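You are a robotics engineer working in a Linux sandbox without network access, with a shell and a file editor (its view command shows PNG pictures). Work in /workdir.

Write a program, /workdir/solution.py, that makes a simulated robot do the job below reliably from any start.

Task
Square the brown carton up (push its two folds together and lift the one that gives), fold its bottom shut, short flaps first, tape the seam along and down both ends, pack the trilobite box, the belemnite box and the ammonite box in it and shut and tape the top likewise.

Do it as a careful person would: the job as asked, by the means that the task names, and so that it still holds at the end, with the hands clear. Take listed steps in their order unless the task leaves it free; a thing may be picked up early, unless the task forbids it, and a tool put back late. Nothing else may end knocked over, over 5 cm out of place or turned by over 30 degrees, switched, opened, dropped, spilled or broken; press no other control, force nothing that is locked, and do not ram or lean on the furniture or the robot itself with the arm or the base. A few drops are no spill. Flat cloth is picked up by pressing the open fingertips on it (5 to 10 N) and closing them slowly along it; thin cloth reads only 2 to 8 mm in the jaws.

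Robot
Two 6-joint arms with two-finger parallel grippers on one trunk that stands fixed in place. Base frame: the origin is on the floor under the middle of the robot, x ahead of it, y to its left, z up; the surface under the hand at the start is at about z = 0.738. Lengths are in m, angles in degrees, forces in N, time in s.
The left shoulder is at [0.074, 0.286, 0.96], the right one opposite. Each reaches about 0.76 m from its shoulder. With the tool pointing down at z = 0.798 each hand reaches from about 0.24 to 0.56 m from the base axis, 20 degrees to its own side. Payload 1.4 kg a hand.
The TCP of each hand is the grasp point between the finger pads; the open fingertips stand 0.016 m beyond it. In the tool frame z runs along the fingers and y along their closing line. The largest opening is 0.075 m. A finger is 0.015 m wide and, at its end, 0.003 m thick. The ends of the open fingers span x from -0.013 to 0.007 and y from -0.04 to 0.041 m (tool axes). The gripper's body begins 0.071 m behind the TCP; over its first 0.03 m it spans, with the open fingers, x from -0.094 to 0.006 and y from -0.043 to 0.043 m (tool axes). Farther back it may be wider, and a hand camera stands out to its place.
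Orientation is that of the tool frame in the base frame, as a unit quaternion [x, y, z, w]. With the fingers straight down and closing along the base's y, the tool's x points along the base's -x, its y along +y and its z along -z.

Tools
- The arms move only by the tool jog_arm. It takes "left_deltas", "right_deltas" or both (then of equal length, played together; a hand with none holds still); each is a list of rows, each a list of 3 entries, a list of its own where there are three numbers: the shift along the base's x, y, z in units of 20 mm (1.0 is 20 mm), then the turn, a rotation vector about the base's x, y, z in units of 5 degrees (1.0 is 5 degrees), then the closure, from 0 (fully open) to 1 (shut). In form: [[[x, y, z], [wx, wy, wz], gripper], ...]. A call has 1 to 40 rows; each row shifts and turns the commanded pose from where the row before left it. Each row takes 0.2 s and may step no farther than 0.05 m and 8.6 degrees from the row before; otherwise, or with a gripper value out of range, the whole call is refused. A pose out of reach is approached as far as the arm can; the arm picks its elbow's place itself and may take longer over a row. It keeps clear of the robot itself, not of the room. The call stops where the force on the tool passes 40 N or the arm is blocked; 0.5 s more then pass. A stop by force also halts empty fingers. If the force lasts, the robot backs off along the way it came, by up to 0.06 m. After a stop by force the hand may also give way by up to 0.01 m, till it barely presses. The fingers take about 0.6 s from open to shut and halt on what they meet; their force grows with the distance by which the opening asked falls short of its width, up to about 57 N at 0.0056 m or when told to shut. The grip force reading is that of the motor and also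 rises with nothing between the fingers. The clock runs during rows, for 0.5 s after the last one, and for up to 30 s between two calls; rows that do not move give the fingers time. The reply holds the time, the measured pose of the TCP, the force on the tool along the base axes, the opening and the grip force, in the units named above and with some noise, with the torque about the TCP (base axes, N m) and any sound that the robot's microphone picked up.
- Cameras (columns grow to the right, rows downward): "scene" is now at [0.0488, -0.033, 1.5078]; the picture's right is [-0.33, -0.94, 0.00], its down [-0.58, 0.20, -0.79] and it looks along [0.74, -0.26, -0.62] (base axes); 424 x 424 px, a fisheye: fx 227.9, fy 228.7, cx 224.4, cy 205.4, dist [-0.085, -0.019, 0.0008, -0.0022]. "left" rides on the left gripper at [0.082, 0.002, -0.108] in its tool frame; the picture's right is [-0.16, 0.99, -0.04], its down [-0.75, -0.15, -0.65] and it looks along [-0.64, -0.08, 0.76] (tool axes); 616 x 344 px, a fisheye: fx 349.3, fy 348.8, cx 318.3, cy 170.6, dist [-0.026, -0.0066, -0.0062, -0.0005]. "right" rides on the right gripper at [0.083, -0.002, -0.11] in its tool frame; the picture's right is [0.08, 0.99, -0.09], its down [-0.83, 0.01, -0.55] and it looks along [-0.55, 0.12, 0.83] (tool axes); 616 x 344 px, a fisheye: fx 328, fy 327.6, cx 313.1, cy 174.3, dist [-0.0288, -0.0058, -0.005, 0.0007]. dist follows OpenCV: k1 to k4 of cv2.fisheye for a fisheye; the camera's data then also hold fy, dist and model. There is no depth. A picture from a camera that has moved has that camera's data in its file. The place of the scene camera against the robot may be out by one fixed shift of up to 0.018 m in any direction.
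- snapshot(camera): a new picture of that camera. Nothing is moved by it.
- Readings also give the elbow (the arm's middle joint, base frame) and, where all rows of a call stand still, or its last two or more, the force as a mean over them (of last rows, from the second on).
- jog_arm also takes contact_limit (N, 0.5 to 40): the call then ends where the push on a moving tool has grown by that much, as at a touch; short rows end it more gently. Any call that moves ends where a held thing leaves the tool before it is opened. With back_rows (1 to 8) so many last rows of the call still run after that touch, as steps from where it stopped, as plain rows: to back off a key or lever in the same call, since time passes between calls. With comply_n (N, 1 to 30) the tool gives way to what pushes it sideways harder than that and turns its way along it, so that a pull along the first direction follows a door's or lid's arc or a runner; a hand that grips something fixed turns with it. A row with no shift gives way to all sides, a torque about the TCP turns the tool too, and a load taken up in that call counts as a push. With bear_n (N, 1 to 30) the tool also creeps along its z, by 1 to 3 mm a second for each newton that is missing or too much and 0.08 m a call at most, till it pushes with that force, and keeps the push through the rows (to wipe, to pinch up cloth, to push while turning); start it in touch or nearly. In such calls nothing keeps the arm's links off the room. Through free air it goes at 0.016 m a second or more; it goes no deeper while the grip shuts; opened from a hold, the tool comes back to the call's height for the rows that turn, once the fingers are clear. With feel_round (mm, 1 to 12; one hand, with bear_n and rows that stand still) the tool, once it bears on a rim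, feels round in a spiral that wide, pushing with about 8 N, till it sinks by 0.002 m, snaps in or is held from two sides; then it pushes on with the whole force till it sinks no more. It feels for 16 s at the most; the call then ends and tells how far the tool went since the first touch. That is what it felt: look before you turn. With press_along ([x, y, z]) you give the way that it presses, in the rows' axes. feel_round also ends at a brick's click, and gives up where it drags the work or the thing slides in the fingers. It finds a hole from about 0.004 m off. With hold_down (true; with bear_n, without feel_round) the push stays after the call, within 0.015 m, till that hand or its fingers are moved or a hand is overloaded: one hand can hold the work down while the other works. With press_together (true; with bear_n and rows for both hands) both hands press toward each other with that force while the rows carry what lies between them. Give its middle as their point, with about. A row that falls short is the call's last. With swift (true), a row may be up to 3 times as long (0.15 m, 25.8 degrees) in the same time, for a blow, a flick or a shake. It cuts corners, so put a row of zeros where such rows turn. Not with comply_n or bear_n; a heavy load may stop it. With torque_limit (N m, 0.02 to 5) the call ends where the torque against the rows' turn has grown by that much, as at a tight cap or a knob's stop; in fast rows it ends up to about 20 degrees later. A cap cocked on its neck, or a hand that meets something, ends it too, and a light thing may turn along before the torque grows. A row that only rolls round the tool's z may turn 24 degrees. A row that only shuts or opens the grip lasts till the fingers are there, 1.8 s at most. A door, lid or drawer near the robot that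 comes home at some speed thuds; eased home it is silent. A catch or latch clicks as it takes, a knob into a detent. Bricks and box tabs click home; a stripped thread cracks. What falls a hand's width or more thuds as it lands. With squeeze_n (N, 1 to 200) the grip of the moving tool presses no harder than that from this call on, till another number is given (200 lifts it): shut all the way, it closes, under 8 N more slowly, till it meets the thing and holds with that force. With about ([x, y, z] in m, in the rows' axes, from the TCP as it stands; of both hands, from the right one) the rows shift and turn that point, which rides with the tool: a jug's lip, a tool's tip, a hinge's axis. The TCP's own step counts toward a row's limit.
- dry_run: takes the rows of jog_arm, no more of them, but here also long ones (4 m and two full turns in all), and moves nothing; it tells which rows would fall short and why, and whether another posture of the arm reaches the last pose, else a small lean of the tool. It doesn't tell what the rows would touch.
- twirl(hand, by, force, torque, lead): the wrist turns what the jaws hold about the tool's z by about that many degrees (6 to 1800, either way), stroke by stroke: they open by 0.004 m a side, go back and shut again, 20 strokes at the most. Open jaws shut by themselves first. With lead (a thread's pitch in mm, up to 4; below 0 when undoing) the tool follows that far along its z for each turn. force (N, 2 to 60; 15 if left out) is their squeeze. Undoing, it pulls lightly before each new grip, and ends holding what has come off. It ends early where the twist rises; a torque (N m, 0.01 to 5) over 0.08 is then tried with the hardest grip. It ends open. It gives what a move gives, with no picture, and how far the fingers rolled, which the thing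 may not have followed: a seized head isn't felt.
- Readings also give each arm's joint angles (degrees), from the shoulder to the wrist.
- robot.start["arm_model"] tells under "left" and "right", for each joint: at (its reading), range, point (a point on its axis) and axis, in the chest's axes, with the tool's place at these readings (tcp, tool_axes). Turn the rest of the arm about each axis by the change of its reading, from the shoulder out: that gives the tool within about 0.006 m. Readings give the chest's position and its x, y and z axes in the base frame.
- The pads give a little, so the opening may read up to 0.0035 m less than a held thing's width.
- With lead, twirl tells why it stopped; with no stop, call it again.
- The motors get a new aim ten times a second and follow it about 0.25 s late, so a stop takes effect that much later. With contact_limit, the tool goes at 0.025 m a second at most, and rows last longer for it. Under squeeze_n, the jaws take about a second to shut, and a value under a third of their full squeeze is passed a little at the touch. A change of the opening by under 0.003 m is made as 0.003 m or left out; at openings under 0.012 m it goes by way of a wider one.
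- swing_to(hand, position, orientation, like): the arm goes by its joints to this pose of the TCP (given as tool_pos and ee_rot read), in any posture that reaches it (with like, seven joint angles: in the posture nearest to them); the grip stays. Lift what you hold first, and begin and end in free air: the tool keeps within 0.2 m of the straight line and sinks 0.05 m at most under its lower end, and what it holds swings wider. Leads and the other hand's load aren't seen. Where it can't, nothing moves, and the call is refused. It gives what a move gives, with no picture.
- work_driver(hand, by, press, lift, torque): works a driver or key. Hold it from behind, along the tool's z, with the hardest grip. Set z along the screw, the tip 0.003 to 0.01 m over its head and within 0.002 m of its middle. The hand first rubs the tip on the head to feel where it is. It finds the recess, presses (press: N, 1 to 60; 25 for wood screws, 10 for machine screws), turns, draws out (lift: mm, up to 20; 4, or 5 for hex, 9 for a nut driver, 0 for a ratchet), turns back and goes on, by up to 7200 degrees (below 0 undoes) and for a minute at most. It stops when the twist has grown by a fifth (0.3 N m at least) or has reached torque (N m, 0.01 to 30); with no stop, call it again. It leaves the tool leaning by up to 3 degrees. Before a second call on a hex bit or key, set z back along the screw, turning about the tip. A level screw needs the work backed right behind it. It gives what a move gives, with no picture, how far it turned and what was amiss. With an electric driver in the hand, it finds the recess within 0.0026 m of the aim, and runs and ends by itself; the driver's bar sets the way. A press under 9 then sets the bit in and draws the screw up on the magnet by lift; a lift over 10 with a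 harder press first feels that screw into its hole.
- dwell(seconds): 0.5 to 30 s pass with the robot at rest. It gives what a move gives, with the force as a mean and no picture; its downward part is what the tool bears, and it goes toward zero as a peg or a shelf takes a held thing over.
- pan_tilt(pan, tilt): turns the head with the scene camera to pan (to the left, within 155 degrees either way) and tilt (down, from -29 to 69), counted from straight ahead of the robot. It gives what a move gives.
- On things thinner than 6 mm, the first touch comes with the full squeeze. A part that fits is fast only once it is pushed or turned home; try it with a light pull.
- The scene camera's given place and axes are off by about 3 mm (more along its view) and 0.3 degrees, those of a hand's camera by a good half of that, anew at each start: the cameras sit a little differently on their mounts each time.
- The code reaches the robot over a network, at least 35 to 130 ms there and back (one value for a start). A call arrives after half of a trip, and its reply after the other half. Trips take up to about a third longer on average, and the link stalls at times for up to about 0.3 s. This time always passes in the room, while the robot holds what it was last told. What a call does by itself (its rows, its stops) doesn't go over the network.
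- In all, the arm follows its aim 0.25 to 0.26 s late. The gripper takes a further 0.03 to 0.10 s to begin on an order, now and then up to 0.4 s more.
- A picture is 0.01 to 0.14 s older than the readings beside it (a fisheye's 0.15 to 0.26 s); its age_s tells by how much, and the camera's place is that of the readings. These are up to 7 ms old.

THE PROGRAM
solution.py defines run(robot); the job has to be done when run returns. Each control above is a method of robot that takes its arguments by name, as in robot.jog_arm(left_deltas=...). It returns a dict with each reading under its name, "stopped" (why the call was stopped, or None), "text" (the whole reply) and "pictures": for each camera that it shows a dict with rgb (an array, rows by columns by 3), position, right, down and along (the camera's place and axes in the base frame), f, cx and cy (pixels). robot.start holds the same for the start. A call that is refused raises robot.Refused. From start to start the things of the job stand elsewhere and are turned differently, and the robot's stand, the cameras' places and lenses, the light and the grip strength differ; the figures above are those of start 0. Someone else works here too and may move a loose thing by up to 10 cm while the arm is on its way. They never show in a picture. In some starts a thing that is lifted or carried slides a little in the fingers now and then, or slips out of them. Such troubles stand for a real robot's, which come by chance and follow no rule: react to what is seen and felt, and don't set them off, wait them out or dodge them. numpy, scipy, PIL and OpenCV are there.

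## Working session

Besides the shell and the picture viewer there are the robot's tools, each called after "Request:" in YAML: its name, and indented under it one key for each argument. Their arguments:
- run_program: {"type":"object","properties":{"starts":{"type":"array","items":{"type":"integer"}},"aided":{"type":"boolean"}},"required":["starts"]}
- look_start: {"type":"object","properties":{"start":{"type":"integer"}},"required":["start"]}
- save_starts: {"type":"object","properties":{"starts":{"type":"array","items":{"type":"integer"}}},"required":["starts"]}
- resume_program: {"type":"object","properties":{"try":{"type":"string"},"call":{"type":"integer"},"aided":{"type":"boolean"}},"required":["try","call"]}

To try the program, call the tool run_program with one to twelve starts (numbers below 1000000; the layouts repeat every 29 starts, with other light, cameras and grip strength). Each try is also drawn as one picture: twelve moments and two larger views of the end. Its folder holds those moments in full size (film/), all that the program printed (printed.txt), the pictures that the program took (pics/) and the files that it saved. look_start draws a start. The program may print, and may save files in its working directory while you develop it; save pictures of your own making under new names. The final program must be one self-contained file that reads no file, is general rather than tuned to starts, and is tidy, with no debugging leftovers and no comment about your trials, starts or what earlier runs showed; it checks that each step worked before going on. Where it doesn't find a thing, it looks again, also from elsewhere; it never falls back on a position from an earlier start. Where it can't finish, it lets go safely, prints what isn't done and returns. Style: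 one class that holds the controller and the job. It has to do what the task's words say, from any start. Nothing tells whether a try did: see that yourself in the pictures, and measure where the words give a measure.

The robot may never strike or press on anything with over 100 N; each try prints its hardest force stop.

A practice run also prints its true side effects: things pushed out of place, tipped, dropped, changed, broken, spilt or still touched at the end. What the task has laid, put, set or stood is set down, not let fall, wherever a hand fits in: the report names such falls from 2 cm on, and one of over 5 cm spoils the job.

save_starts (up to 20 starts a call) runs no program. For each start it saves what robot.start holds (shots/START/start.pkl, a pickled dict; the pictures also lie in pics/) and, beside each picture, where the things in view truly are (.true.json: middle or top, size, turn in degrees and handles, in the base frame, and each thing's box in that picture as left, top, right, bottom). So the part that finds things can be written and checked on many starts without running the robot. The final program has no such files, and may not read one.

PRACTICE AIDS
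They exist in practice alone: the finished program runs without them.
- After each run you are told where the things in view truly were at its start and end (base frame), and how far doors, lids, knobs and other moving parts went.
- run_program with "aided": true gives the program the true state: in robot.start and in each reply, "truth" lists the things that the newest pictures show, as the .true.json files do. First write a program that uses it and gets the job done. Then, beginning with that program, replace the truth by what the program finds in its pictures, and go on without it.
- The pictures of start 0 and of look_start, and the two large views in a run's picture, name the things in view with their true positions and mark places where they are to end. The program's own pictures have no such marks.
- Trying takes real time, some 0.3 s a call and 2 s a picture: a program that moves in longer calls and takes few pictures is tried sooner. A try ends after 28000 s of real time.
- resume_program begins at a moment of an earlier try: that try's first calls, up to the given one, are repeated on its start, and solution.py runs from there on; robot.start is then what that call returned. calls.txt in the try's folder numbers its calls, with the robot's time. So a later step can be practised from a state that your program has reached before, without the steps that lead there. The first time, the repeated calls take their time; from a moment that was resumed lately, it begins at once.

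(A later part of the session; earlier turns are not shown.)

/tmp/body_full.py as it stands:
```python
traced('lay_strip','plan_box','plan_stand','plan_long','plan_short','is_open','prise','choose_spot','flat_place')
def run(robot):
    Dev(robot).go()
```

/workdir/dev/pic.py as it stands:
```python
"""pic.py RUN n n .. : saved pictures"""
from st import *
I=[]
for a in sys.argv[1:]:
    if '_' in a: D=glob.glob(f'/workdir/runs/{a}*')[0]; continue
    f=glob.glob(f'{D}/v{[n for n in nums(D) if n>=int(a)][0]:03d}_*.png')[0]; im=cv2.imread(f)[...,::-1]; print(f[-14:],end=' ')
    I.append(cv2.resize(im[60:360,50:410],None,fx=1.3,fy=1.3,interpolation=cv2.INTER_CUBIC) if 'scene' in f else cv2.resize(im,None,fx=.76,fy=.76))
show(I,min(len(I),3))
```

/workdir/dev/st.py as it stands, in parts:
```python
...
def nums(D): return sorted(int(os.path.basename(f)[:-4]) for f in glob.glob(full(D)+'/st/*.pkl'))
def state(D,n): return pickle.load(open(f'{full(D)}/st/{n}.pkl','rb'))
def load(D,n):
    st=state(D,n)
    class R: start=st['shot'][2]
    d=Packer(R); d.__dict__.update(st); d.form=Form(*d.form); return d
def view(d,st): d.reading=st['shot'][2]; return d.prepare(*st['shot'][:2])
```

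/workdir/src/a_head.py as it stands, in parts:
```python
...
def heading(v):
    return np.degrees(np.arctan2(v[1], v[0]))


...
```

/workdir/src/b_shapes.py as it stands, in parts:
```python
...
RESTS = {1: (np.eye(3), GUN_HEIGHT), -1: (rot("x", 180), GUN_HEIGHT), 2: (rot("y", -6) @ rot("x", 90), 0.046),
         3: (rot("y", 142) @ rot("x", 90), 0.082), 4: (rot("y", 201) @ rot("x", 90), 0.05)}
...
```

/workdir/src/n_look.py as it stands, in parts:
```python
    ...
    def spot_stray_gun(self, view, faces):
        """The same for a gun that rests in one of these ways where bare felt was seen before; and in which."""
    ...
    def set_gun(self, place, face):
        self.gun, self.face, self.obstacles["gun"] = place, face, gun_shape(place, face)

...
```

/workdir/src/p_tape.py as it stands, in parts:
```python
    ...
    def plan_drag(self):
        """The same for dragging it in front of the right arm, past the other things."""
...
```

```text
truly, at the end (base frame, m): brown carton middle [0.531, -0.179, 0.78], turned -80.0 degrees; ammonite box middle [0.484, -0.195, 0.755], turned -168.0 degrees; brown carton right top flap middle [0.471, -0.261, 0.822], turned to 90.0 degrees (shut 90.0, open 0.0); brown carton back top flap middle [0.426, -0.205, 0.826], turned to 90.3 degrees (shut 90.0, open 0.0); brown carton right wall middle [0.479, -0.296, 0.78], turned to 87.2 degrees (shut 90.0, open 0.0); red tape gun middle [0.488, -0.504, 0.762], turned 10.0 degrees; brown carton back wall middle [0.391, -0.212, 0.78], turned to 92.8 degrees (shut 90.0, open 0.0); brown carton front top flap middle [0.495, -0.186, 0.826], turned to 90.3 degrees (shut 90.0, open 0.0); brown carton left top flap middle [0.45, -0.13, 0.822], turned to 90.0 degrees (shut 90.0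, open 0.0); loan board middle [0.373, 0.118, 0.739], turned 104.0 degrees
truly, parts that move: brown carton front bottom flap turns from 90 (shut) to 0 (open) degrees: 0 at the start, 0 to 90.4 on the way, 90 at the end; brown carton left bottom flap turns from 90 (shut) to 0 (open) degrees: 0 at the start, 0 to 111.3 on the way, 89.7 at the end; brown carton back bottom flap turns from 90 (shut) to 0 (open) degrees: 0 at the start, -7 to 90.4 on the way, 90 at the end; brown carton left wall turns from 90 (shut) to 0 (open) degrees: 2 at the start, 2 to 135 on the way, 87.2 at the end; brown carton back wall turns from 90 (shut) to 0 (open) degrees: 178 at the start, 45 to 178 on the way, 92.8 at the end; brown carton left top flap turns from 90 (shut) to 0 (open) degrees: 0 at the start, 0 to 111.8 on the way, 90 at the end; brown carton front top flap turns from 90 (shut) to 0 (open) degrees: 0 at the start, -3.7 to 90.4 on the way, 90.3 at the end; brown carton back top flap turns from 90 (shut) to 0 (open) degrees: 0 at the start, -3.7 to 90.4 on the way, 90.3 at the end

start 2912: the program ran to its end; ended at 578 s after 342 calls; force stops 0; side effects: none; picture: runs/107_start2912/film.png
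truly, at the start (base frame, m): brown carton middle [0.499, -0.235, 0.747], turned -108.0 degrees; trilobite box middle [0.531, -0.029, 0.773], turned 16.0 degrees; brown carton inside top [0.461, -0.223, 0.819], turned -108.0 degrees; belemnite box middle [0.628, -0.05, 0.773], turned 108.0 degrees; ammonite box middle [0.451, -0.056, 0.773], turned -70.0 degrees; brown carton back bottom flap middle [0.378, -0.344, 0.756], turned to 0.0 degrees (shut 90.0, open 0.0); brown carton right bottom flap middle [0.373, -0.374, 0.75], turned to -0.0 degrees (shut 90.0, open 0.0); brown carton front bottom flap middle [0.421, -0.211, 0.747], turned to 0.0 degrees (shut 90.0, open 0.0); brown carton left bottom flap middle [0.434, -0.183, 0.754], turned to 0.0 degrees (shut 90.0, open 0.0); brown carton back wall middle [0.456, -0.369, 0.756], turned to 178.0 degrees (shut 90.0, open 0.0); brown carton left wall middle [0.508, -0.207, 0.754], turned to 2.0 degrees (shut 90.0, open 0.0); brown carton back top flap middle [0.533, -0.393, 0.756], turned to 0.0 degrees (shut 90.0, open 0.0); brown carton front top flap middle [0.576, -0.26, 0.747], turned to 0.0 degrees (shut 90.0, open 0.0); brown carton left top flap middle [0.581, -0.23, 0.754], turned to 0.0 degrees (shut 90.0, open 0.0); loan board middle [0.537, -0.045, 0.752], turned 91.0 degrees
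truly, at the end (base frame, m): brown carton middle [0.421, -0.334, 0.862], turned -4.0 degrees; trilobite box middle [0.531, -0.029, 0.773], turned 16.0 degrees; brown carton inside top [0.426, -0.262, 0.902], turned -4.0 degrees; belemnite box middle [0.628, -0.05, 0.773], turned 108.0 degrees; ammonite box middle [0.451, -0.056, 0.773], turned -70.0 degrees; brown carton left bottom flap middle [0.327, -0.255, 0.939], turned to -1.5 degrees (shut 90.0, open 0.0); brown carton front bottom flap middle [0.423, -0.307, 0.931], turned to 48.1 degrees (shut 90.0, open 0.0); brown carton left wall middle [0.328, -0.255, 0.862], turned to 86.9 degrees (shut 90.0, open 0.0); brown carton front top flap middle [0.421, -0.333, 0.781], turned to 1.6 degrees (shut 90.0, open 0.0); brown carton left top flap middle [0.328, -0.255, 0.785], turned to 0.0 degrees (shut 90.0, open 0.0); brown carton back bottom flap middle [0.439, -0.19, 0.943], turned to -1.4 degrees (shut 90.0, open 0.0); brown carton right bottom flap middle [0.531, -0.27, 0.939], turned to -0.0 degrees (shut 90.0, open 0.0); brown carton back wall middle [0.439, -0.191, 0.862], turned to 93.1 degrees (shut 90.0, open 0.0); brown carton right wall middle [0.531, -0.27, 0.862], turned to 86.9 degrees (shut 90.0, open 0.0); red tape gun middle [0.395, -0.695, 0.774], turned 9.0 degrees; brown carton back top flap middle [0.439, -0.192, 0.781], turned to 0.9 degrees (shut 90.0, open 0.0)
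truly, parts that move: brown carton back bottom flap turns from 90 (shut) to 0 (open) degrees: 0 at the start, -7.8 to 0.3 on the way, -1.4 at the end; brown carton right bottom flap turns from 90 (shut) to 0 (open) degrees: -0 at the start, -0 to 0.1 on the way, -0 at the end; brown carton front bottom flap turns from 90 (shut) to 0 (open) degrees: 0 at the start, 0 to 83.1 on the way, 48.1 at the end; brown carton left bottom flap turns from 90 (shut) to 0 (open) degrees: 0 at the start, -4.5 to 0 on the way, -1.5 at the end; brown carton back wall turns from 90 (shut) to 0 (open) degrees: 178 at the start, 45 to 178 on the way, 93.1 at the end; brown carton left wall turns from 90 (shut) to 0 (open) degrees: 2 at the start, 2 to 135 on the way, 86.9 at the end; brown carton back top flap turns from 90 (shut) to 0 (open) degrees: 0 at the start, -0.3 to 4.1 on the way, 0.9 at the end; brown carton front top flap turns from 90 (shut) to 0 (open) degrees: 0 at the start, 0 to 12.7 on the way, 1.6 at the end
Stopped: the carton can't be brought into place. Not done: folding the bottom, taping the bottom from one end, taping the bottom from the other end, tipping the carton over, standing it upright, packing the trilobite box, packing the belemnite box, packing the ammonite box, folding the top, taping the top from one end, taping the top from the other end, putting the tape gun back.

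start 2913: the program ran to its end; ended at 1018 s after 594 calls; force stops 0; side effects: none; picture: runs/107_start2913/film.png
truly, at the start (base frame, m): brown carton middle [0.389, -0.067, 0.736], turned -70.0 degrees; trilobite box middle [0.534, 0.29, 0.761], turned -26.0 degrees; brown carton inside top [0.352, -0.081, 0.808], turned -70.0 degrees; belemnite box middle [0.507, 0.12, 0.761], turned 46.0 degrees; ammonite box middle [0.51, 0.222, 0.761], turned -8.0 degrees; brown carton left bottom flap middle [0.306, -0.065, 0.743], turned to 0.0 degrees (shut 90.0, open 0.0); brown carton front bottom flap middle [0.312, -0.095, 0.736], turned to 0.0 degrees (shut 90.0, open 0.0); brown carton left wall middle [0.379, -0.039, 0.743], turned to 2.0 degrees (shut 90.0, open 0.0); loan board middle [0.517, 0.202, 0.74], turned -11.0 degrees; brown carton back bottom flap middle [0.36, -0.226, 0.745], turned to 0.0 degrees (shut 90.0, open 0.0); brown carton left top flap middle [0.451, -0.012, 0.743], turned to 0.0 degrees (shut 90.0, open 0.0); brown carton front top flap middle [0.465, -0.039, 0.736], turned to 0.0 degrees (shut 90.0, open 0.0); brown carton back wall middle [0.437, -0.199, 0.745], turned to 178.0 degrees (shut 90.0, open 0.0); brown carton back top flap middle [0.513, -0.171, 0.745], turned to 0.0 degrees (shut 90.0, open 0.0)
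truly, at the end (base frame, m): brown carton middle [0.531, -0.19, 0.782], turned -84.0 degrees; ammonite box middle [0.486, -0.2, 0.757], turned -174.0 degrees; brown carton right top flap middle [0.465, -0.265, 0.824], turned to 90.0 degrees (shut 90.0, open 0.0); brown carton right wall middle [0.47, -0.301, 0.782], turned to 87.9 degrees (shut 90.0, open 0.0); red tape gun middle [0.477, -0.422, 0.763], turned -1.0 degrees; brown carton back top flap middle [0.424, -0.205, 0.827], turned to 90.3 degrees (shut 90.0, open 0.0); brown carton back wall middle [0.388, -0.209, 0.782], turned to 92.1 degrees (shut 90.0, open 0.0); brown carton front top flap middle [0.495, -0.193, 0.827], turned to 90.3 degrees (shut 90.0, open 0.0); brown carton back bottom flap middle [0.424, -0.205, 0.736], turned to 90.0 degrees (shut 90.0, open 0.0); brown carton left top flap middle [0.454, -0.133, 0.824], turned to 90.0 degrees (shut 90.0, open 0.0); loan board middle [0.516, 0.202, 0.74], turned -11.0 degrees
truly, parts that move: brown carton left bottom flap turns from 90 (shut) to 0 (open) degrees: 0 at the start, 0 to 109.5 on the way, 89.7 at the end; brown carton front bottom flap turns from 90 (shut) to 0 (open) degrees: 0 at the start, 0 to 90.4 on the way, 90 at the end; brown carton left wall turns from 90 (shut) to 0 (open) degrees: 2 at the start, 2 to 135 on the way, 87.9 at the end; brown carton back bottom flap turns from 90 (shut) to 0 (open) degrees: 0 at the start, -3.2 to 90.4 on the way, 90 at the end; brown carton left top flap turns from 90 (shut) to 0 (open) degrees: 0 at the start, 0 to 106.8 on the way, 90 at the end; brown carton front top flap turns from 90 (shut) to 0 (open) degrees: 0 at the start, -2.8 to 90.4 on the way, 90.3 at the end; brown carton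 back wall turns from 90 (shut) to 0 (open) degrees: 178 at the start, 45 to 178 on the way, 92.1 at the end; brown carton back top flap turns from 90 (shut) to 0 (open) degrees: 0 at the start, -7.8 to 90.4 on the way, 90.3 at the end

start 2914: the program ran to its end; ended at 1154 s after 649 calls; force stops 0; side effects: polish cloth was pushed out of place; picture: runs/107_start2914/film.png
truly, at the start (base frame, m): brown carton middle [0.478, -0.094, 0.733], turned -100.0 degrees; trilobite box middle [0.365, 0.268, 0.758], turned -177.0 degrees; brown carton inside top [0.439, -0.087, 0.805], turned -100.0 degrees; belemnite box middle [0.36, 0.184, 0.758], turned -160.0 degrees; ammonite box middle [0.376, 0.111, 0.758], turned 24.0 degrees; loan board middle [0.369, 0.174, 0.737], turned -174.0 degrees; brown carton front bottom flap middle [0.398, -0.08, 0.733], turned to 0.0 degrees (shut 90.0, open 0.0); brown carton back bottom flap middle [0.374, -0.218, 0.742], turned to 0.0 degrees (shut 90.0, open 0.0); brown carton left bottom flap middle [0.407, -0.051, 0.739], turned to 0.0 degrees (shut 90.0, open 0.0); brown carton back wall middle [0.454, -0.232, 0.742], turned to 178.0 degrees (shut 90.0, open 0.0); brown carton left wall middle [0.483, -0.064, 0.739], turned to 2.0 degrees (shut 90.0, open 0.0); brown carton left top flap middle [0.559, -0.077, 0.739], turned to 0.0 degrees (shut 90.0, open 0.0); brown carton front top flap middle [0.558, -0.107, 0.733], turned to 0.0 degrees (shut 90.0, open 0.0); brown carton back top flap middle [0.534, -0.245, 0.742], turned to 0.0 degrees (shut 90.0, open 0.0); red tape gun middle [0.422, -0.466, 0.76], turned -24.0 degrees
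truly, at the end (base frame, m): brown carton middle [0.527, -0.187, 0.779], turned -80.0 degrees; brown carton inside top [0.456, -0.199, 0.739], turned -80.0 degrees; ammonite box middle [0.468, -0.199, 0.754], turned -168.0 degrees; red tape gun middle [0.419, -0.461, 0.76], turned -21.0 degrees; brown carton right top flap middle [0.467, -0.266, 0.82], turned to 90.0 degrees (shut 90.0, open 0.0); brown carton back top flap middle [0.421, -0.209, 0.824], turned to 90.3 degrees (shut 90.0, open 0.0); brown carton right wall middle [0.474, -0.301, 0.779], turned to 88.5 degrees (shut 90.0, open 0.0); brown carton back wall middle [0.386, -0.215, 0.779], turned to 91.5 degrees (shut 90.0, open 0.0); brown carton right bottom flap middle [0.467, -0.266, 0.737], turned to 89.7 degrees (shut 90.0, open 0.0); brown carton front top flap middle [0.492, -0.193, 0.824], turned to 90.3 degrees (shut 90.0, open 0.0); loan board middle [0.369, 0.174, 0.737], turned -174.0 degrees; brown carton back bottom flap middle [0.421, -0.209, 0.733], turned to 90.0 degrees (shut 90.0, open 0.0); brown carton left top flap middle [0.446, -0.135, 0.82], turned to 90.0 degrees (shut 90.0, open 0.0); polishing cloth middle [0.45, -0.747, 0.757], its own corners [[0.462, -0.747, 0.732], [0.567, -0.806, 0.745], [0.372, -0.697, 0.753], [0.346, -0.671, 0.738]], 19% lying open; brown carton left wall middle [0.439, -0.1, 0.779], turned to 88.5 degrees (shut 90.0, open 0.0)
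truly, parts that move: brown carton front bottom flap turns from 90 (shut) to 0 (open) degrees: 0 at the start, 0 to 90.4 on the way, 90 at the end; brown carton back bottom flap turns from 90 (shut) to 0 (open) degrees: 0 at the start, -6.6 to 90.4 on the way, 90 at the end; brown carton left bottom flap turns from 90 (shut) to 0 (open) degrees: 0 at the start, 0 to 108.9 on the way, 89.7 at the end; brown carton back wall turns from 90 (shut) to 0 (open) degrees: 178 at the start, 45 to 178 on the way, 91.5 at the end; brown carton left wall turns from 90 (shut) to 0 (open) degrees: 2 at the start, 2 to 135 on the way, 88.5 at the end; brown carton left top flap turns from 90 (shut) to 0 (open) degrees: 0 at the start, 0 to 109.8 on the way, 90 at the end; brown carton front top flap turns from 90 (shut) to 0 (open) degrees: 0 at the start, -3.4 to 90.4 on the way, 90.3 at the end; brown carton back top flap turns from 90 (shut) to 0 (open) degrees: 0 at the start, -7.9 to 90.4 on the way, 90.3 at the end

start 2915: the program ran to its end; ended at 1060 s after 587 calls; force stops 0; side effects: none; picture: runs/107_start2915/film.png
truly, at the start (base frame, m): brown carton middle [0.465, -0.236, 0.74], turned -115.0 degrees; trilobite box middle [0.422, -0.025, 0.763], turned 166.0 degrees; brown carton inside top [0.429, -0.219, 0.812], turned -115.0 degrees; belemnite box middle [0.59, -0.066, 0.763], turned -103.0 degrees; ammonite box middle [0.508, -0.037, 0.763], turned -103.0 degrees; brown carton back bottom flap middle [0.333, -0.329, 0.749], turned to 0.0 degrees (shut 90.0, open 0.0); brown carton back wall middle [0.407, -0.363, 0.749], turned to 178.0 degrees (shut 90.0, open 0.0); brown carton right bottom flap middle [0.324, -0.358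, 0.743], turned to -0.0 degrees (shut 90.0, open 0.0); brown carton front bottom flap middle [0.391, -0.202, 0.74], turned to 0.0 degrees (shut 90.0, open 0.0); brown carton left bottom flap middle [0.407, -0.176, 0.747], turned to 0.0 degrees (shut 90.0, open 0.0); brown carton left wall middle [0.478, -0.208, 0.747], turned to 2.0 degrees (shut 90.0, open 0.0); brown carton back top flap middle [0.481, -0.397, 0.749], turned to 0.0 degrees (shut 90.0, open 0.0); brown carton front top flap middle [0.539, -0.269, 0.74], turned to 0.0 degrees (shut 90.0, open 0.0); brown carton left top flap middle [0.548, -0.24, 0.747], turned to 0.0 degrees (shut 90.0, open 0.0); loan board middle [0.501, -0.047, 0.745], turned 75.0 degrees; red tape gun middle [0.447, -0.665, 0.768], turned -5.0 degrees
truly, at the end (base frame, m): brown carton middle [0.527, -0.241, 0.786], turned -87.0 degrees; ammonite box middle [0.466, -0.249, 0.759], turned -175.0 degrees; brown carton right top flap middle [0.458, -0.313, 0.828], turned to 90.0 degrees (shut 90.0, open 0.0); brown carton back top flap middle [0.419, -0.251, 0.831], turned to 90.3 degrees (shut 90.0, open 0.0); brown carton right wall middle [0.461, -0.349, 0.786], turned to 88.3 degrees (shut 90.0, open 0.0); brown carton back wall middle [0.384, -0.253, 0.786], turned to 91.7 degrees (shut 90.0, open 0.0); brown carton front top flap middle [0.491, -0.243, 0.831], turned to 90.3 degrees (shut 90.0, open 0.0); brown carton left top flap middle [0.453, -0.181, 0.828], turned to 90.0 degrees (shut 90.0, open 0.0); red tape gun middle [0.45, -0.668, 0.768], turned -5.0 degrees; brown carton left wall middle [0.449, -0.145, 0.786], turned to 88.3 degrees (shut 90.0, open 0.0)
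truly, parts that move: brown carton back bottom flap turns from 90 (shut) to 0 (open) degrees: 0 at the start, -8.7 to 90.4 on the way, 90 at the end; brown carton back wall turns from 90 (shut) to 0 (open) degrees: 178 at the start, 45 to 178 on the way, 91.7 at the end; brown carton right bottom flap turns from 90 (shut) to 0 (open) degrees: -0 at the start, -0 to 116.7 on the way, 89.7 at the end; brown carton front bottom flap turns from 90 (shut) to 0 (open) degrees: 0 at the start, 0 to 90.4 on the way, 90 at the end; brown carton left bottom flap turns from 90 (shut) to 0 (open) degrees: 0 at the start, 0 to 109.9 on the way, 89.7 at the end; brown carton left wall turns from 90 (shut) to 0 (open) degrees: 2 at the start, 2 to 135 on the way, 88.3 at the end; brown carton back top flap turns from 90 (shut) to 0 (open) degrees: 0 at the start, -1.6 to 90.4 on the way, 90.3 at the end; brown carton front top flap turns from 90 (shut) to 0 (open) degrees: 0 at the start, -3.5 to 90.4 on the way, 90.3 at the end
```

```bash
cd /workdir && dev/sum 107
```

```text
107_start2901 L1 t960 [47 72 84 132 172 232 241 242 293 337 381 429 469 528 DONE] err [2. 2.] flanks=10 stands=1 picks=6
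    176:seen mv28 q0.97 err[8,-1]1; 181:seen mv36 q0.97 err[5,3]-4; 478:seen mv26 q0.87 err[3,5]0
107_start2902 L2 t1088 [48 80 92 140 222 285 294 306 351 395 440 488 527 591 DONE] err [3. 2.] flanks=10 5lay_stripF=1 strips=5 picks=6
    tape17/0.08; tape17/0.20; 536:seen mv33 q0.84 err[4,4]-0
107_start2903 L3 t1128 [63 91 103 151 189 252 261 273 319 363 405 458 530 593 DONE] err [0. 0.] flanks=13 strips=5 picks=7 13lay_stripF=1
    38:jaws<pick_up STOP  row 5 (right hand): the held thing left the tool; the commanded ; 203:seen mv36 q0.94 err[3,1]-3; tape17/0.17
107_start2904 L4 t1073 [48 77 89 137 176 250 259 271 314 357 402 451 491 570 DONE] err [4. 1.] flanks=16 picks=6
    180:seen mv46 q0.97 err[6,1]-0; 185:seen mv50 q0.96 err[7,2]-3; 190:seen mv69 q0.97 err[6,2]-1; 195:seen mv55 q0.97 err[6,1]-1
107_start2908 L8 t966 [48 77 89 142 181 241 250 262 303 344 371 419 458 517 DONE] err [ 4. -1.] flanks=10 picks=5 packl:bel-14
107_start2910 L10 t1000 [48 77 89 137 178 236 245 257 300 330 376 424 463 522 DONE] err [ 3. -2.] flanks=9 picks=5 packl:amm-14
    472:seen mv31 q0.91 err[4,-3]-0
107_start2911 L11 t964 [48 82 94 142 179 238 247 259 284 330 373 425 467 525 DONE] err [-1.  3.] flanks=10 picks=5
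    183:seen mv30 q0.90 err[4,2]0; 411:bend_long<crease_long STOP  row 10 (left hand): the held thing left the tool; the commanded ; 476:seen mv15 q0.59 err[1,2]2
107_start2912 L12 t578 [47 119 131 200 269] err [11. -6.] flanks=31 2priseF=2 stands=1 shorts=5 flankr:car-28
    135:seen mv57 q0.83 err[-1,13]-22; 137:seen mv0 q0.83 err[-1,13]-22; 140:seen mv52 q0.97 err[6,3]-0; 145:seen mv52 q0.66 err[13,-19]-58; 147:seen mv0 q0.63 err[13,-19]-58; 150:seen mv63 q0.70 err[21,-24]-69; 152:seen mv0 q0.65 err[21,-24]-69; 155:seen mv72 q0.73 err[28,-30]-78; 157:seen mv0 q0.66 err[28,-30]-78; 160:seen mv74 q0.73 err[29,-30]-80; 162:seen mv4 q0.66 err[27,-27]-80; ...; 333:seen mv6 q0.69 err[-4,-13]-73; TROUBLE the right flap doesn't fold
107_start2913 L13 t1018 [48 73 85 133 173 232 241 253 299 344 387 435 474 569 DONE] err [2. 0.] flanks=10 picks=7 tape_enr:clu-20 move_gur:clu-11
    177:seen mv63 q0.96 err[11,0]-1; 483:seen mv39 q0.77 err[8,-1]1; 488:seen mv26 q0.94 err[5,0]0; 508:take_gun<tape_end STOP  row 4 (right hand): the held thing left the tool; the commanded 
107_start2914 L14 t1154 [48 73 85 133 265 323 335 347 389 430 479 527 565 623 DONE] err [4. 0.] flanks=9 picks=7 drag_gur:gun-34 carry_gr:gun-43
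    160:roll<tape_top STOP  row 22 (right hand): the held thing left the tool; the commanded; 160:thud; 274:seen mv34 q0.94 err[10,-1]-2; tape17/0.06
107_start2915 L15 t1060 [48 72 84 137 175 276 285 286 319 363 406 454 500 561 DONE] err [2. 1.] flanks=12 stands=1 strips=5 picks=9
    tape17/0.07; 504:seen mv5 q0.58 err[4,1]-1; 511:hug<shove reach
```

```bash
cd /workdir; dev/lr 107_start2912 96 153 | cut -c1-200
```

```text
96 t145 hug<prise l [454,-157,745] e[2,-1,9] | r [448,-511,747] e[-5,3,-5] 
99 t148 hug<prise l [457,-164,746] e[4,1,9] F[0,-5,-2] | r [446,-501,749] e[-6,4,-4] F[1,2,1] C=[448,-333,752,-1,0]
 note 0.338 0.00344 0.00596
100 t149 hug<prise l [459,-160,746] e[7,-4,9] | r [455,-515,757] e[2,-1,2] C=[449,-333,752,-1,0]
103 t152 hug<prise l [457,-166,746] e[5,-1,9] F[0,-4,-2] | r [447,-503,751] e[-6,2,-4] F[0,3,1] C=[448,-335,752,-1,0]
 note 0.337 0.00324 0.00798
104 t153 hug<prise l [461,-161,746] e[9,-5,10] | r [456,-517,758] e[4,-3,2] C=[449,-335,752,-1,0]
107 t156 hug<prise l [457,-166,746] e[5,-1,9] F[0,-3,-2] | r [446,-504,752] e[-6,1,-4] F[0,3,1] 
 note 0.338 0.00299 0.00937
108 t160 unfold<prise l [457,-166,746] e[5,-1,4] F[0,-6,-1] | r [451,-450,857] e[-2,5,-1] F[0,6,-1] C=[450,-309,805,0,0] lw=52
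 note 0.0323
109 t163 unfold<prise l [458,-165,746] e[5,0,3] F[0,-3,-1] | r [450,-352,888] e[-2,0,-3] F[0,3,-1] C=[449,-262,820,-1,1] lw=97
! prise True 
110 t164 overbend r [450,-355,886] e[-2,-2,0] F[0,1,-5] 
111 t165 overbend l [453,-139,807] e[1,1,-5] C=[449,-262,818,-1,0] lw=96
112 t170 travel<rest l [280,457,990] e[-1,2,0] C=[449,-262,818,0,0]
113 t173 overbend r [449,-268,846] e[-3,-19,22] F[2,2,-13] C=[450,-220,798,0,0] lw=135
114 t174 overbend r [449,-268,845] e[-4,-19,21] F[2,2,-14] 
116 t192 overbend r [451,-371,887] e[-2,4,1] F[0,0,-2] C=[450,-273,819,0,0] lw=95
117 t194 overbend r [452,-374,943] e[-1,1,-3] C=[450,-276,819,0,0] lw=92
 seen [457,-274] -1 moved 10 q0.98 err[7,2]-1
== 3 turning its bottom up call 119
! plan_stand (0.285 right ([354,-252,893] z[0.82,-0.36,-0.44]x[-0.32,-0.93,0.16]) [450,-250,743,40]) 0.9s
120 t196 travel<rest l [279,457,990] e[-2,2,0] 
121 t201 travel<stand_up r [321,-255,883] e[-3,-2,-3] w41 
 seen [460,-274] -1 moved 3 q0.98 err[10,2]-1
123 t203 stand_up<work r [356,-252,892] e[-1,-1,-1] w41 
124 t205 jaws<stand_up r [361,-250,898] e[4,2,5] w14 C=[454,-276,819,-1,0] bbf=-8
125 t207 stand_up<work r [376,-297,976] e[-4,-2,-2] w3 C=[442,-302,873,14,19] lw=90
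126 t214 stand_up<work r [481,-196,969] e[-2,0,7] w3 C=[446,-255,870,41,82] bbf=-6 lw=86 ftf=13
127 t215 jaws<stand_up r [482,-196,961] e[-1,0,-1] w30 C=[446,-254,862,48,90] bbf=-1
128 t216 stand_up<work r [486,-198,997] e[0,0,-1] w30 
129 t222 travel<rest r [280,-455,990] e[-1,0,0] w30 
 seen [451,-250] 48 moved 11 sk-6 q0.96 err[5,5]-0
! is_open True 
== 4 folding the bottom call 131
132 t227 travel<flank l [349,-160,863] e[-5,2,-5] | r [546,-337,867] e[-1,1,-2] 
 seen [452,-250] 47 moved 1 q0.95 err[6,4]-1
134 t229 hug l [374,-176,831] e[-2,4,0] F[4,-4,-2] | r [526,-322,823] e[-1,-2,-8] F[-4,2,1] C=[444,-252,862,49,90]
135 t233 hug l [429,-122,864] e[2,-1,0] | r [472,-380,861] e[-1,-1,-2] C=[500,-272,862,51,90] lw=72
 seen [499,-259] 30 moved 57 sk-34 q0.83 err[-1,13]-22
137 t236 travel<flank l [432,-148,869] e[-3,-3,1] | r [563,-371,871] e[0,2,2] 
 seen [499,-259] 30 moved 0 sk-34 q0.83 err[-1,13]-22
139 t239 hug l [457,-179,850] e[9,-10,19] F[1,-2,-1] | r [538,-338,817] e[-12,11,-14] F[0,0,1] C=[495,-258,862,53,90] lw=56
140 t242 hug l [431,-122,865] e[3,-1,1] | r [474,-378,864] e[1,0,0] C=[466,-248,862,43,90] lw=68
 seen [473,-245] 43 moved 52 sk-21 q0.97 err[6,3]-0
142 t245 travel<flank l [378,-145,859] e[-6,5,-10] | r [560,-341,869] e[-1,0,0] 
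 seen [472,-245] 43 moved 1 sk-21 q0.96 err[6,3]0
144 t248 hug l [414,-175,844] e[13,-5,13] F[0,-1,0] | r [531,-312,823] e[-12,9,-7] F[0,1,1] C=[460,-250,862,68,90] lw=55
145 t252 hug l [428,-119,859] e[1,2,-4] | r [474,-381,865] e[2,-2,1] C=[386,-242,862,69,90] lw=69
 seen [399,-261] 12 moved 52 sk-32 q0.66 err[13,-19]-58
147 t255 travel<flank l [371,-132,861] e[-2,1,-8] | r [425,-391,866] e[0,-2,-3] 
 seen [399,-261] 12 moved 0 sk-32 q0.63 err[13,-19]-58
149 t257 hug l [381,-170,843] e[3,-11,13] F[0,-1,0] | r [409,-350,826] e[-10,13,-4] F[0,0,1] C=[384,-245,862,70,90]
150 t260 hug l [430,-120,860] e[2,1,-4] | r [473,-380,861] e[0,-1,-3] C=[378,-260,862,72,90] lw=70
 seen [398,-284] 3 moved 63 sk-24 q0.70 err[21,-24]-69
152 t262 travel<flank l [389,-154,869] e[-3,-1,1] | r [404,-415,866] e[-1,-1,-2] 
 seen [398,-284] 3 moved 0 sk-24 q0.65 err[21,-24]-69
```

```bash
cd /workdir && for d in runs/09[34]_* runs/101_* runs/10[67]_*; do [ -f $d/log.txt ] && awk -v d=${d#runs/} '/^== 3/{s=3} /^== 4/{s=4} /^== 5/{s=5} s==3&&/plan_stand/{ps=$4" "$(NF-1)} s==3&&/seen/{last=$3" "$6} s==4&&/travel<flank/{n++} END{print substr(d,10),ps,"landed",last,"flanks",n+0}' $d/log.txt; done | sed 's/\[[-0-9]*,[-0-9]*,[0-9]*,//' | awk '{printf "%s; ", $0} END{print ""}'; sed -n 1,150p src/b_shapes.py | grep -n -A12 "^def wall\|^def flap_point\|^def shears\|^def apart\|^def carton_shape\|^def standing_carton" | grep -v "^--" | cut -d- -f2- | cut -c1-170 | grep -v "^$" | head -60; grep -A22 "^def fit" src/c_sight.py
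```

```text
2030 right 10]) landed 20 sk-9 flanks 1; 2031 left 10]) landed 10 q0.94 flanks 0; 2035 left 10]) landed 10 sk-5 flanks 0; 2049 left 10]) landed 10 sk-7 flanks 0; 2050 left 10]) landed 10 q0.91 flanks 0; 2051 left 10]) landed 10 q0.96 flanks 0; 2033 left 25]) landed 24 sk-6 flanks 0; 2034  landed  flanks 0; 2038 left 10]) landed 10 sk-6 flanks 0; 2040 left 25]) landed 24 sk-5 flanks 0; 2041 left 10]) landed 10 sk-5 flanks 0; 2043 left 10]) landed 10 q0.94 flanks 0; 2052 left 25]) landed 24 q0.94 flanks 0; 2059 right 25]) landed 26 q0.96 flanks 0; 2034 left 25]) landed 24 sk-7 flanks 0; 2047 left 10]) landed 10 sk-6 flanks 0; 2053  landed  flanks 0; 2054 left 10]) landed 10 q0.97 flanks 0; 2055 right 40]) landed 40 q0.92 flanks 1; 2056 left 25]) landed -5 sk-13 flanks 0; 2057 left 10]) landed 11 sk-6 flanks 0; 2058 left 10]) landed 9 q0.98 flanks 0; 2900 right 25]) landed 25 q0.97 flanks 0; 2905 left 10]) landed 8 q0.95 flanks 0; 2906 right 25]) landed 27 q0.95 flanks 0; 2907 left 10]) landed 8 sk-5 flanks 0; 2909 left 10]) landed 10 q0.95 flanks 0; 2916 right -5]) landed -6 q0.90 flanks 1; 2919 left 10]) landed 12 sk-19 flanks 0; 2921 left 10]) landed 9 q0.96 flanks 0; 2901 left 10]) landed 11 sk-7 flanks 0; 2902 left 10]) landed 9 q0.97 flanks 0; 2903 left 25]) landed 24 sk-5 flanks 0; 2904 left 25]) landed 24 sk-5 flanks 0; 2908 right 40]) landed 40 q0.97 flanks 1; 2910 left 25]) landed 24 sk-6 flanks 0; 2911 left 10]) landed 10 q0.94 flanks 0; 2912 right 40]) landed 48 sk-6 flanks 26; 2913 left 10]) landed 10 q0.95 flanks 0; 2914 left 10]) landed 10 sk-5 flanks 0; 2915 right 40]) landed 40 q0.95 flanks 1; 
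79:def wall(face, skew):
    """The middle of a wall's foot and its outward normal, where the short walls are so far from square."""
    normal, turn = FACES[face], rot("z", skew)
    return (turn @ normal * SHORT / 2, normal) if normal[0] else (normal * LONG / 2, turn @ normal)
85:def flap_point(height, skew, face, angle, radius, out):
    """A point of an upper flap, bent in so far, of the standing carton with its rim at this height."""
    (foot, normal), c, s = wall(face, skew), np.cos(np.radians(angle)), np.sin(np.radians(angle))
    return foot + (height - CARD * abs(FACES[face][1])) * Z + radius * (c * Z - s * normal) + out * (c * normal + s * Z)
91:def standing_carton(height, flaps, skew):
    """Its four flaps, then its four walls, then its floor if it is upright."""
    tops, walls = [], []
    for face, angle in zip(FACES, flaps):
        across, half = np.cross(Z, wall(face, skew)[1]), (LONG if FACES[face][0] else SHORT) / 2
        tops.append(slab(*(flap_point(height, skew, face, angle, r, CARD / 2) for r in (0, FLAP)), across, half - 0.004))
        hinge = flap_point(height, skew, face, 0, 0, CARD / 2)
        walls.append(slab(hinge * [1, 1, 0], hinge, across, half))
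    return tops + walls + [(CARD * Z, np.eye(3), np.array([SHORT / 2, LONG / 2, CARD]))] * (height == UPRIGHT)
# Flat, lying or standing; the height of the upper rim when it stands; the angles of the upper flaps; how far from square.
Form = namedtuple("Form", "posture rim flaps skew")
106:def shears(form):
    """Whether the opened carton has no folded flaps yet that keep it square."""
    return form.posture != "flat" and form.rim == UPENDED and min(form.flaps[:2]) < 45
111:def carton_shape(form):
    if form.posture == "standing":
        return standing_carton(form.rim, form.flaps, form.skew)
    return FLAT if form.posture == "flat" else lying_carton(90 + form.skew, form.rim)
def flat_outline():
    """Points on the outline of the flat carton's upper face, from its middle, and the outward normal at each."""
    middle, end = LONG / 2 - SHORT, -LONG / 2 - SHORT
    edges = [([-0.036, LONG / 2], [0.036, LONG / 2], Y), ([-0.039, end], [0.039, end], -Y)]
    for k in (-1, 1):
        edges += [([0.055 * k, LONG / 2 - CARD], [0.105 * k, LONG / 2 - CARD], Y),
                  ([0.055 * k, end + CARD], [0.108 * k, end + CARD], -Y),
143:def apart(change):
    """About how far a thing's corners move with this change of its place."""
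    return np.linalg.norm(np.r_[change[:2], wrap(change[3]) / 700])
CELL = 0.005
MAP = grid(np.arange(170) * CELL + 0.05, np.arange(320) * CELL - 1.05, [0]).reshape(170, 320, 3)
def fit(view, weights, shape, start, steps):
    """The parameters whose shape covers most weight, and the share that this is of all the weight around it."""
    cols, rows, width, height = cv2.boundingRect(spread(silhouette(view, shape(start)), 81).astype(np.uint8))
    if not width:
        return start, 0.0
    window = cv2.resize(weights[rows:rows + height, cols:cols + width].astype(np.float32), None, fx=3, fy=3)

    def covered(parameters):
        return window[silhouette(view, shape(parameters), (cols, rows), 3, window.shape) > 0]

    best, moves = np.array(start, float), np.diag(steps)[np.nonzero(steps)]
    most = covered(best).sum()
    for scale in 0.5 ** np.arange(6):
        for _ in range(8):
            before = most
            for move in np.vstack([moves, -moves]) * scale:
                gain = covered(best + move).sum()
                if gain > most:
                    best, most = best + move, gain
            if most == before:
                break
    return best, most / (window[window > 0].sum() + 500)
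```

```bash
cd /workdir && cat dev/st.py dev/t_trk.py dev/py dev/ed.py dev/body_full.py; grep -n -A14 "def track\|def look" dev/dev3.py | cut -c1-200
```

```text
import sys,glob,pickle,os; sys.path[:0]=['/workdir','/workdir/dev']
from solution import *
import solution as S
def tile(ims,cols):
    h=max(i.shape[0] for i in ims); w=max(i.shape[1] for i in ims)
    W=np.zeros((-(-len(ims)//cols)*h,cols*w,3),np.uint8)
    for k,i in enumerate(ims): W[k//cols*h:k//cols*h+i.shape[0],k%cols*w:k%cols*w+i.shape[1]]=np.clip(i,0,255)
    return W
def show(ims,cols): cv2.imwrite('/tmp/a.png',tile(ims,cols)[...,::-1])
def full(D): return D if '/' in D else sorted(glob.glob(f'/workdir/runs/{D}*' if len(D)==3 else f'/workdir/runs/*{D}'))[-1]
def nums(D): return sorted(int(os.path.basename(f)[:-4]) for f in glob.glob(full(D)+'/st/*.pkl'))
def state(D,n): return pickle.load(open(f'{full(D)}/st/{n}.pkl','rb'))
def load(D,n):
    st=state(D,n)
    class R: start=st['shot'][2]
    d=Packer(R); d.__dict__.update(st); d.form=Form(*d.form); return d
def view(d,st): d.reading=st['shot'][2]; return d.prepare(*st['shot'][:2])
"""t_trk.py START:N ... : picture, card mask and fitted outline"""
from st import *
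ims=[]
for a in sys.argv[1:]:
    D,n=a.split(':'); n=min(nums(D),key=lambda k:abs(k-int(n))); d=load(D,n); v=view(d,state(D,n)); p,f,q=d.match(v,d.carton,d.form)
    c=project(v,p[:3]+.08*Z).astype(int); w=(slice(c[1]-60,c[1]+60),slice(c[0]-60,c[0]+60)); print(a,n,'q%.2f brown %.2f light %.2f'%(q,d.brown,d.light))
    m=cv2.resize(silhouette(v,placed(p,carton_shape(f)))[w],None,fx=2,fy=2); C=cv2.findContours(m,cv2.RETR_LIST,cv2.CHAIN_APPROX_NONE)[0]
    ims.append(cv2.resize(255*(v['rgb'][w]/255)**.7,None,fx=2,fy=2))
    ims.append(cv2.drawContours(cv2.resize(np.dstack([v['card']*255,v['card']*255*(1-.5*d.backdrop),(1-v['clear'])*200.]).astype(np.uint8)[w],None,fx=2,fy=2),C,-1,(0,255,255)))
show(ims,4)
#!/bin/bash
cd /workdir; PYTHONPATH=$PYTHONPATH:/workdir/dev OMP_NUM_THREADS=1 OPENBLAS_NUM_THREADS=1 python3 "$@"
def sub(f,a,b):
    f=find(f); s=open(f).read(); assert a in s,(f,a); open(f,'w').write(s.replace(a,b))
def between(f,a,b,new):
    f=find(f); s=open(f).read(); i=s.index(a); j=s.index(b,i+1) if b else len(s); open(f,'w').write(s[:i]+new+s[j:])
def find(f):
    import glob; return f if '/' in f else glob.glob(f'/workdir/src/{f}*')[0]
def add(f,new): open(find(f),'a').write(new)
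def run(robot):
    Dev(robot).go()
18:    def track(s,*a,**k):
19-        old=s.carton; r=super().track(*a,**k); t=s.true_carton() if s.truth else None
20-        s.log('  seen',mm(s.carton[:2]),'%.0f'%s.carton[3],'moved %.0f'%(r*1e3),'sk%.0f'%s.form.skew*int(abs(s.form.skew)>4.5),'q%.2f'%s.q,'' if t is None else 'err'+mm((s.carton-t[:4])[:2])+'%.0f'
21-    def match(s,*a):
22-        r=super().match(*a); s.q=r[2]; return r
23-    def go(s,first=0,last=99):
24-        def logged(i,name,f):
25-            s.log('==',i,name,'call',s.n); s.began=s.n; s.step=i
26-            try: f()
27-            except (Trouble,s.robot.Refused) as e: s.log('TROUBLE',e); raise
28-            s.peek()
29-            if i==S[-1][0]: s.log('== DONE')
30-        S=list(enumerate(Packer.steps(s)))[first:last+1]; s.steps=lambda:[(name,partial(logged,i,name,f)) for i,(name,f) in S]
31-        try: s.work()
32-        except Exception as e:
```

```bash
cd /workdir && dev/gl 107_start2914 | cut -c1-170 | sed -n 8,60p
```

```text
! flat_place [470,-240,-10] 1.1s
 note .338 .004 .008
 note .034
! prise True 
== 3 turning its bottom up call 73
! plan_stand (.463 left ([389,-108,883] z[.25,-.94,-.23]x[.85,.33,-.41]) [450,-200,10]) 1.1s
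! is_open True 
== 4 folding the bottom call 85
! plan_short z[.26,-.51,-.82]x[.09,-.83,.55] 
! plan_short z[-.07,.56,-.83]x[-.25,.79,.56] 
! plan_long 10 
! plan_long 16 
== 5 taping the bottom from one end call 133
141 t270 jaws<pick_up r [373,-654,760] e[0,1,0] w22 gun=[405,-615,760,31,0]
 # 144 scene gun=[489,-417,1028,78,90]
 # 153 scene gun=[486,-363,1062,-4,92]
 # 161 right gun=[469,-270,1168,-52,93]
 STOP row 22 (right hand): the held thing left the tool; the commanded pose is now the measured one thud
 note gun [.608,-.619,284] 1.081 4
! plan_drag ([-34,0,70,-40,10,0] [395,-562,284] .107) 
172 t323 jaws<drag r [598,-585,831] e[-2,0,-1] w57 gun=[605,-614,781,105,92]
173 t327 drag<carry r [392,-529,834] e[5,0,3] w56 gun=[406,-553,783,109,96] clo=[452,-746,760,0,0]
174 t328 jaws<drag r [393,-528,834] e[6,1,2] w75 gun=[410,-551,781,107,90]
175 t329 drag<carry r [397,-543,906] e[6,-3,4] w75 gun=[409,-551,781,107,90]
 note gun [.414,-.557,286.5] 1.133 4
180 t340 topple<carry r [358,-543,897] e[2,-4,-2] w0 gun=[292,-591,171,178] clo=[448,-746,0,0]
 note gun [.305,-.592,170.5] .770 -1
! plan_carry ([-62,-18,-5,8,0,180] [418,-577,30] 1) 
 note gun [.305,-.592,171] .771 -1
189 t354 jaws<pick_up r [380,-623,756] e[-1,-1,0] w22 gun=[293,-590,172,176]
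 # 197 scene gun=[429,-569,30,175]
 note gun [.435,-.573,28] .937 -1
201 t383 jaws<pick_up r [332,-606,756] e[-2,1,-1] w22 gun=[427,-570,30,176]
 note gun [.419,-.558,29] 1.090 1
! plan_carry ([-62,-18,-5,-12,0,0] [398,-617,30] 1) 
219 t418 jaws<pick_up r [370,-597,759] e[1,-2,2] w22 gun=[413,-553,760,28,0]
222 t423 put_down<put r [353,-665,761] e[0,-2,4] w22 gun=[397,-620,764,30,1] clo=[448,-746,0,0]
225 t426 put_down<put r [361,-665,832] e[2,-5,1] w66 clo=[452,-748,0,0]
233 t439 take<tape_end r [360,-659,762] e[-3,-1,2] w66 clo=[451,-748,0,0]
236 t442 jaws<pick_up r [364,-662,760] e[1,-4,0] w22 gun=[402,-620,762,29,3]
 # 239 scene gun=[497,-406,1023,82,91]
 # 245 scene gun=[488,-355,990,25,91]
 # 248 scene gun=[493,-355,1053,0,92]
 # 254 right gun=[468,-268,1160,-53,92]
259 t483 put_down<put r [369,-659,835] e[0,-5,1] w66 clo=[452,-748,0,0]
! lay_strip True .7s
 note [.606,.764,.761,.782,.777,.761,.741,.727,.728,.745,.728,.742,.735]
== 6 taping the bottom from the other end call 265
290 t550 take<tape_end r [373,-656,760] e[-2,-2,1] w67 gun=[407,-615,762,30,2] clo=[451,-748,0,0]
293 t552 jaws<pick_up r [375,-656,760] e[0,-2,1] w22 gun=[412,-613,761,31,1]
 # 296 scene gun=[484,-422,1021,20,94]
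 # 302 scene gun=[484,-365,993,16,95]
 # 305 scene gun=[490,-367,1054,5,95]
```

```bash
cd /workdir && python3 - <<'E'
import json,glob
for f in glob.glob('shots/14/pics/*true.json')+glob.glob('shots/14/*true.json'):
    for t in json.load(open(f)) if isinstance(json.load(open(f)),list) else json.load(open(f)).get('things',[]):
        if 'cloth' in str(t.get('name')): print(f,t)
E
grep -o "clo[a-z]*=\[[^]]*\]" runs/107_start2914/log.txt | uniq | head -5; grep -n -m3 "clo[a-z]*=" runs/107_start2914/log.txt | cut -c1-60; grep "^15[5-9]\|^16[0-2]" runs/107_start2914/log.txt | cut -c1-200; dev/py dev/pic.py 107_start2914 3 156 163
```

```text
clo=[538,-755,759,0,0]
clo=[452,-746,760,0,0]
clo=[448,-746,758,0,0]
clo=[448,-746,757,0,0]
clo=[451,-748,757,0,0]
195:166 t309 let_go<travel r [500,-523,1010] e[0,0,2] w0 q[-
205:173 t327 drag_gun<carry_gun r [392,-529,834] e[5,0,3] w5
214:180 t340 topple_gun<carry_gun r [358,-543,897] e[2,-4,-2
155 t291 settle<tape_top r [476,-286,925] e[0,-4,1] w22 q[-4,-12,109,16,77,-9]  gun=[476,-321,1065,-67,91]
156 t292 settle<tape_top r [474,-284,923] e[-2,-2,-2] w22 q[-4,-12,110,16,76,-10]  gun=[475,-320,1062,-69,91]
157 t293 settle<tape_top r [475,-281,923] e[-1,1,-1] w22 q[-4,-12,109,16,76,-10]  gun=[476,-320,1062,-67,91]
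158 t294 roll<tape_top r [476,-285,910] e[0,-2,-1] F[0,0,-8] w22 q[-4,-12,112,13,77,-10] heard:rip gun=[478,-320,1053,-65,91]
159 t297 roll<tape_top r [457,-177,910] e[-1,5,0] F[0,1,-8] w22 q[17,-13,114,13,95,0] heard:rip, rip gun=[459,-215,1052,-60,92]
160 t300 roll<tape_top r [476,-234,1030] e[8,-1,6] w22 q[6,-7,82,36,86,-5] heard:snap gun=[470,-271,1169,-50,93]
v003_scene.png v161_right.png v169_scene.png 
```

View /tmp/a.png

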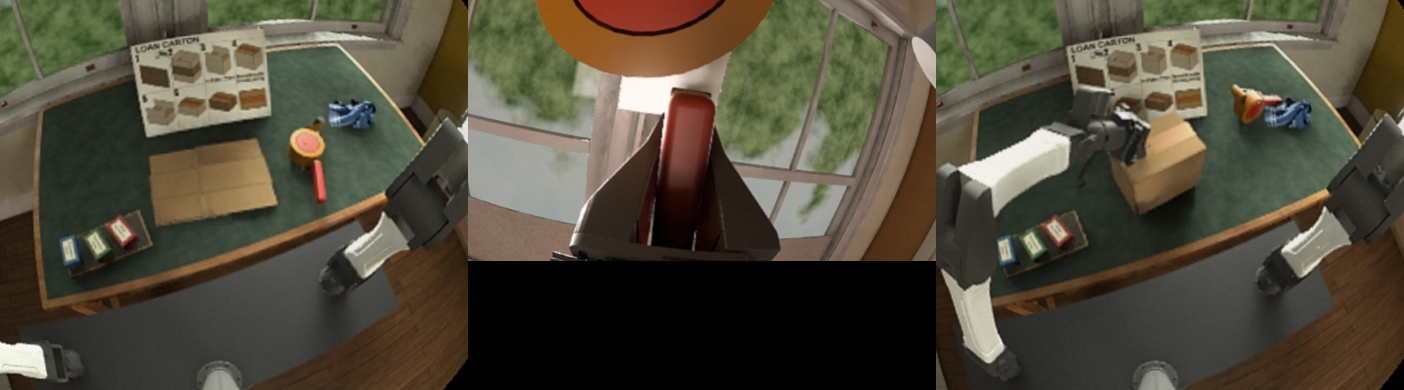

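```bash
cd /workdir && grep -n -B1 -A3 "^RESTS\|^GUN_BALLS\|^GUN =\|^HANDLE\|^ROLL" src/b_shapes.py | cut -c1-200; grep -A5 "^def gun_shape" src/b_shapes.py; cat > /tmp/t1.py <<'E'
from st import *
D='107_start2914'; print([n for n in nums(D) if 160<n<190])
d=load(D,169); v=view(d,state(D,169)); p,s,f=d.spot_stray_gun(v,RESTS); d.set_gun(p,f); print(p,f,d.carton,[(np.round(c,3),np.round(heading(a[:,0])),np.round(h,3)) for c,a,h in d.obstacles['clutter']])
print(d.plan_drag())
E
dev/py /tmp/t1.py
```

```text
9-GUN_HEIGHT, GUN_WEIGHT = 0.029, 4.5
10:HANDLE, ROLL, ROLLER = np.array([[-0.092, -0.0175, 0], [0.034, 0.0075, 0], [0.141, -0.05, 0]])
11:GUN = [(HANDLE, np.eye(3), np.array([0.062, 0.011, 0.016])),
12-       (np.array([0.105, -0.037, 0]), rot("z", -10), np.array([0.047, 0.016, 0.025]))] + [
13-    (ROLL, rot("z", turn), np.array([0.052, 0.0215, 0.025])) for turn in (0, 45, 90, 135)]
14-PLATE = [(np.array([0.02, -0.004, -0.027]), np.eye(3), np.array([0.064, 0.03, 0.001])),
--
17-    (ROLL + 0.026 * Z, rot("z", turn), np.array([0.0365, 0.0098, 0.0002])) for turn in range(0, 180, 30)]
18:GUN_BALLS = np.array([[x, -0.0175, 0, 0.017] for x in (-0.138, -0.11, -0.08, -0.05)]
19-                     + [[0.034 + x, 0.0075 + y, 0, 0.028] for x in (-0.024, 0.024) for y in (-0.024, 0.024)]
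20-                     + [[0.14, y, z, 0.014] for y in (-0.05, -0.025) for z in (-0.014, 0.014)])
21-# The gun's axes and the height of its middle as it lies on its proper face (1), on the other one (-1), or stands on its rim.
22:RESTS = {1: (np.eye(3), GUN_HEIGHT), -1: (rot("x", 180), GUN_HEIGHT), 2: (rot("y", -6) @ rot("x", 90), 0.046),
23-         3: (rot("y", 142) @ rot("x", 90), 0.082), 4: (rot("y", 201) @ rot("x", 90), 0.05)}
24-LEAFLET = [(np.array([0.1, 0, 0.095]), rot("y", 18), np.array([0.065, 0.21, 0.15]))]
25-BOARD = [(0.007 * Z, np.eye(3), np.array([0.062, 0.14, 0.007]))]
def gun_shape(place, face, parts=GUN):
    turn, height = RESTS[face]
    return placed(place, [(turn @ centre + height * Z, turn @ axes, half) for centre, axes, half in parts])


def frame(place):
[161, 169, 177, 182, 184]
[  0.60777614  -0.61865315   0.73255381 284.        ] 4 [ 0.46       -0.19425     0.73255381 10.25      ] [(array([ 0.547, -0.756,  0.753]), np.float64(82.0), array([0.117, 0.07 , 0.02 ]))]
(array([-3.44294941e-02,  0.00000000e+00,  7.00000000e-02, -4.00000000e+01,
        1.00000000e+01,  0.00000000e+00]), array([  0.39527246,  -0.56171296,   0.73255381, 284.        ]), np.float64(0.107285696648569))
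```

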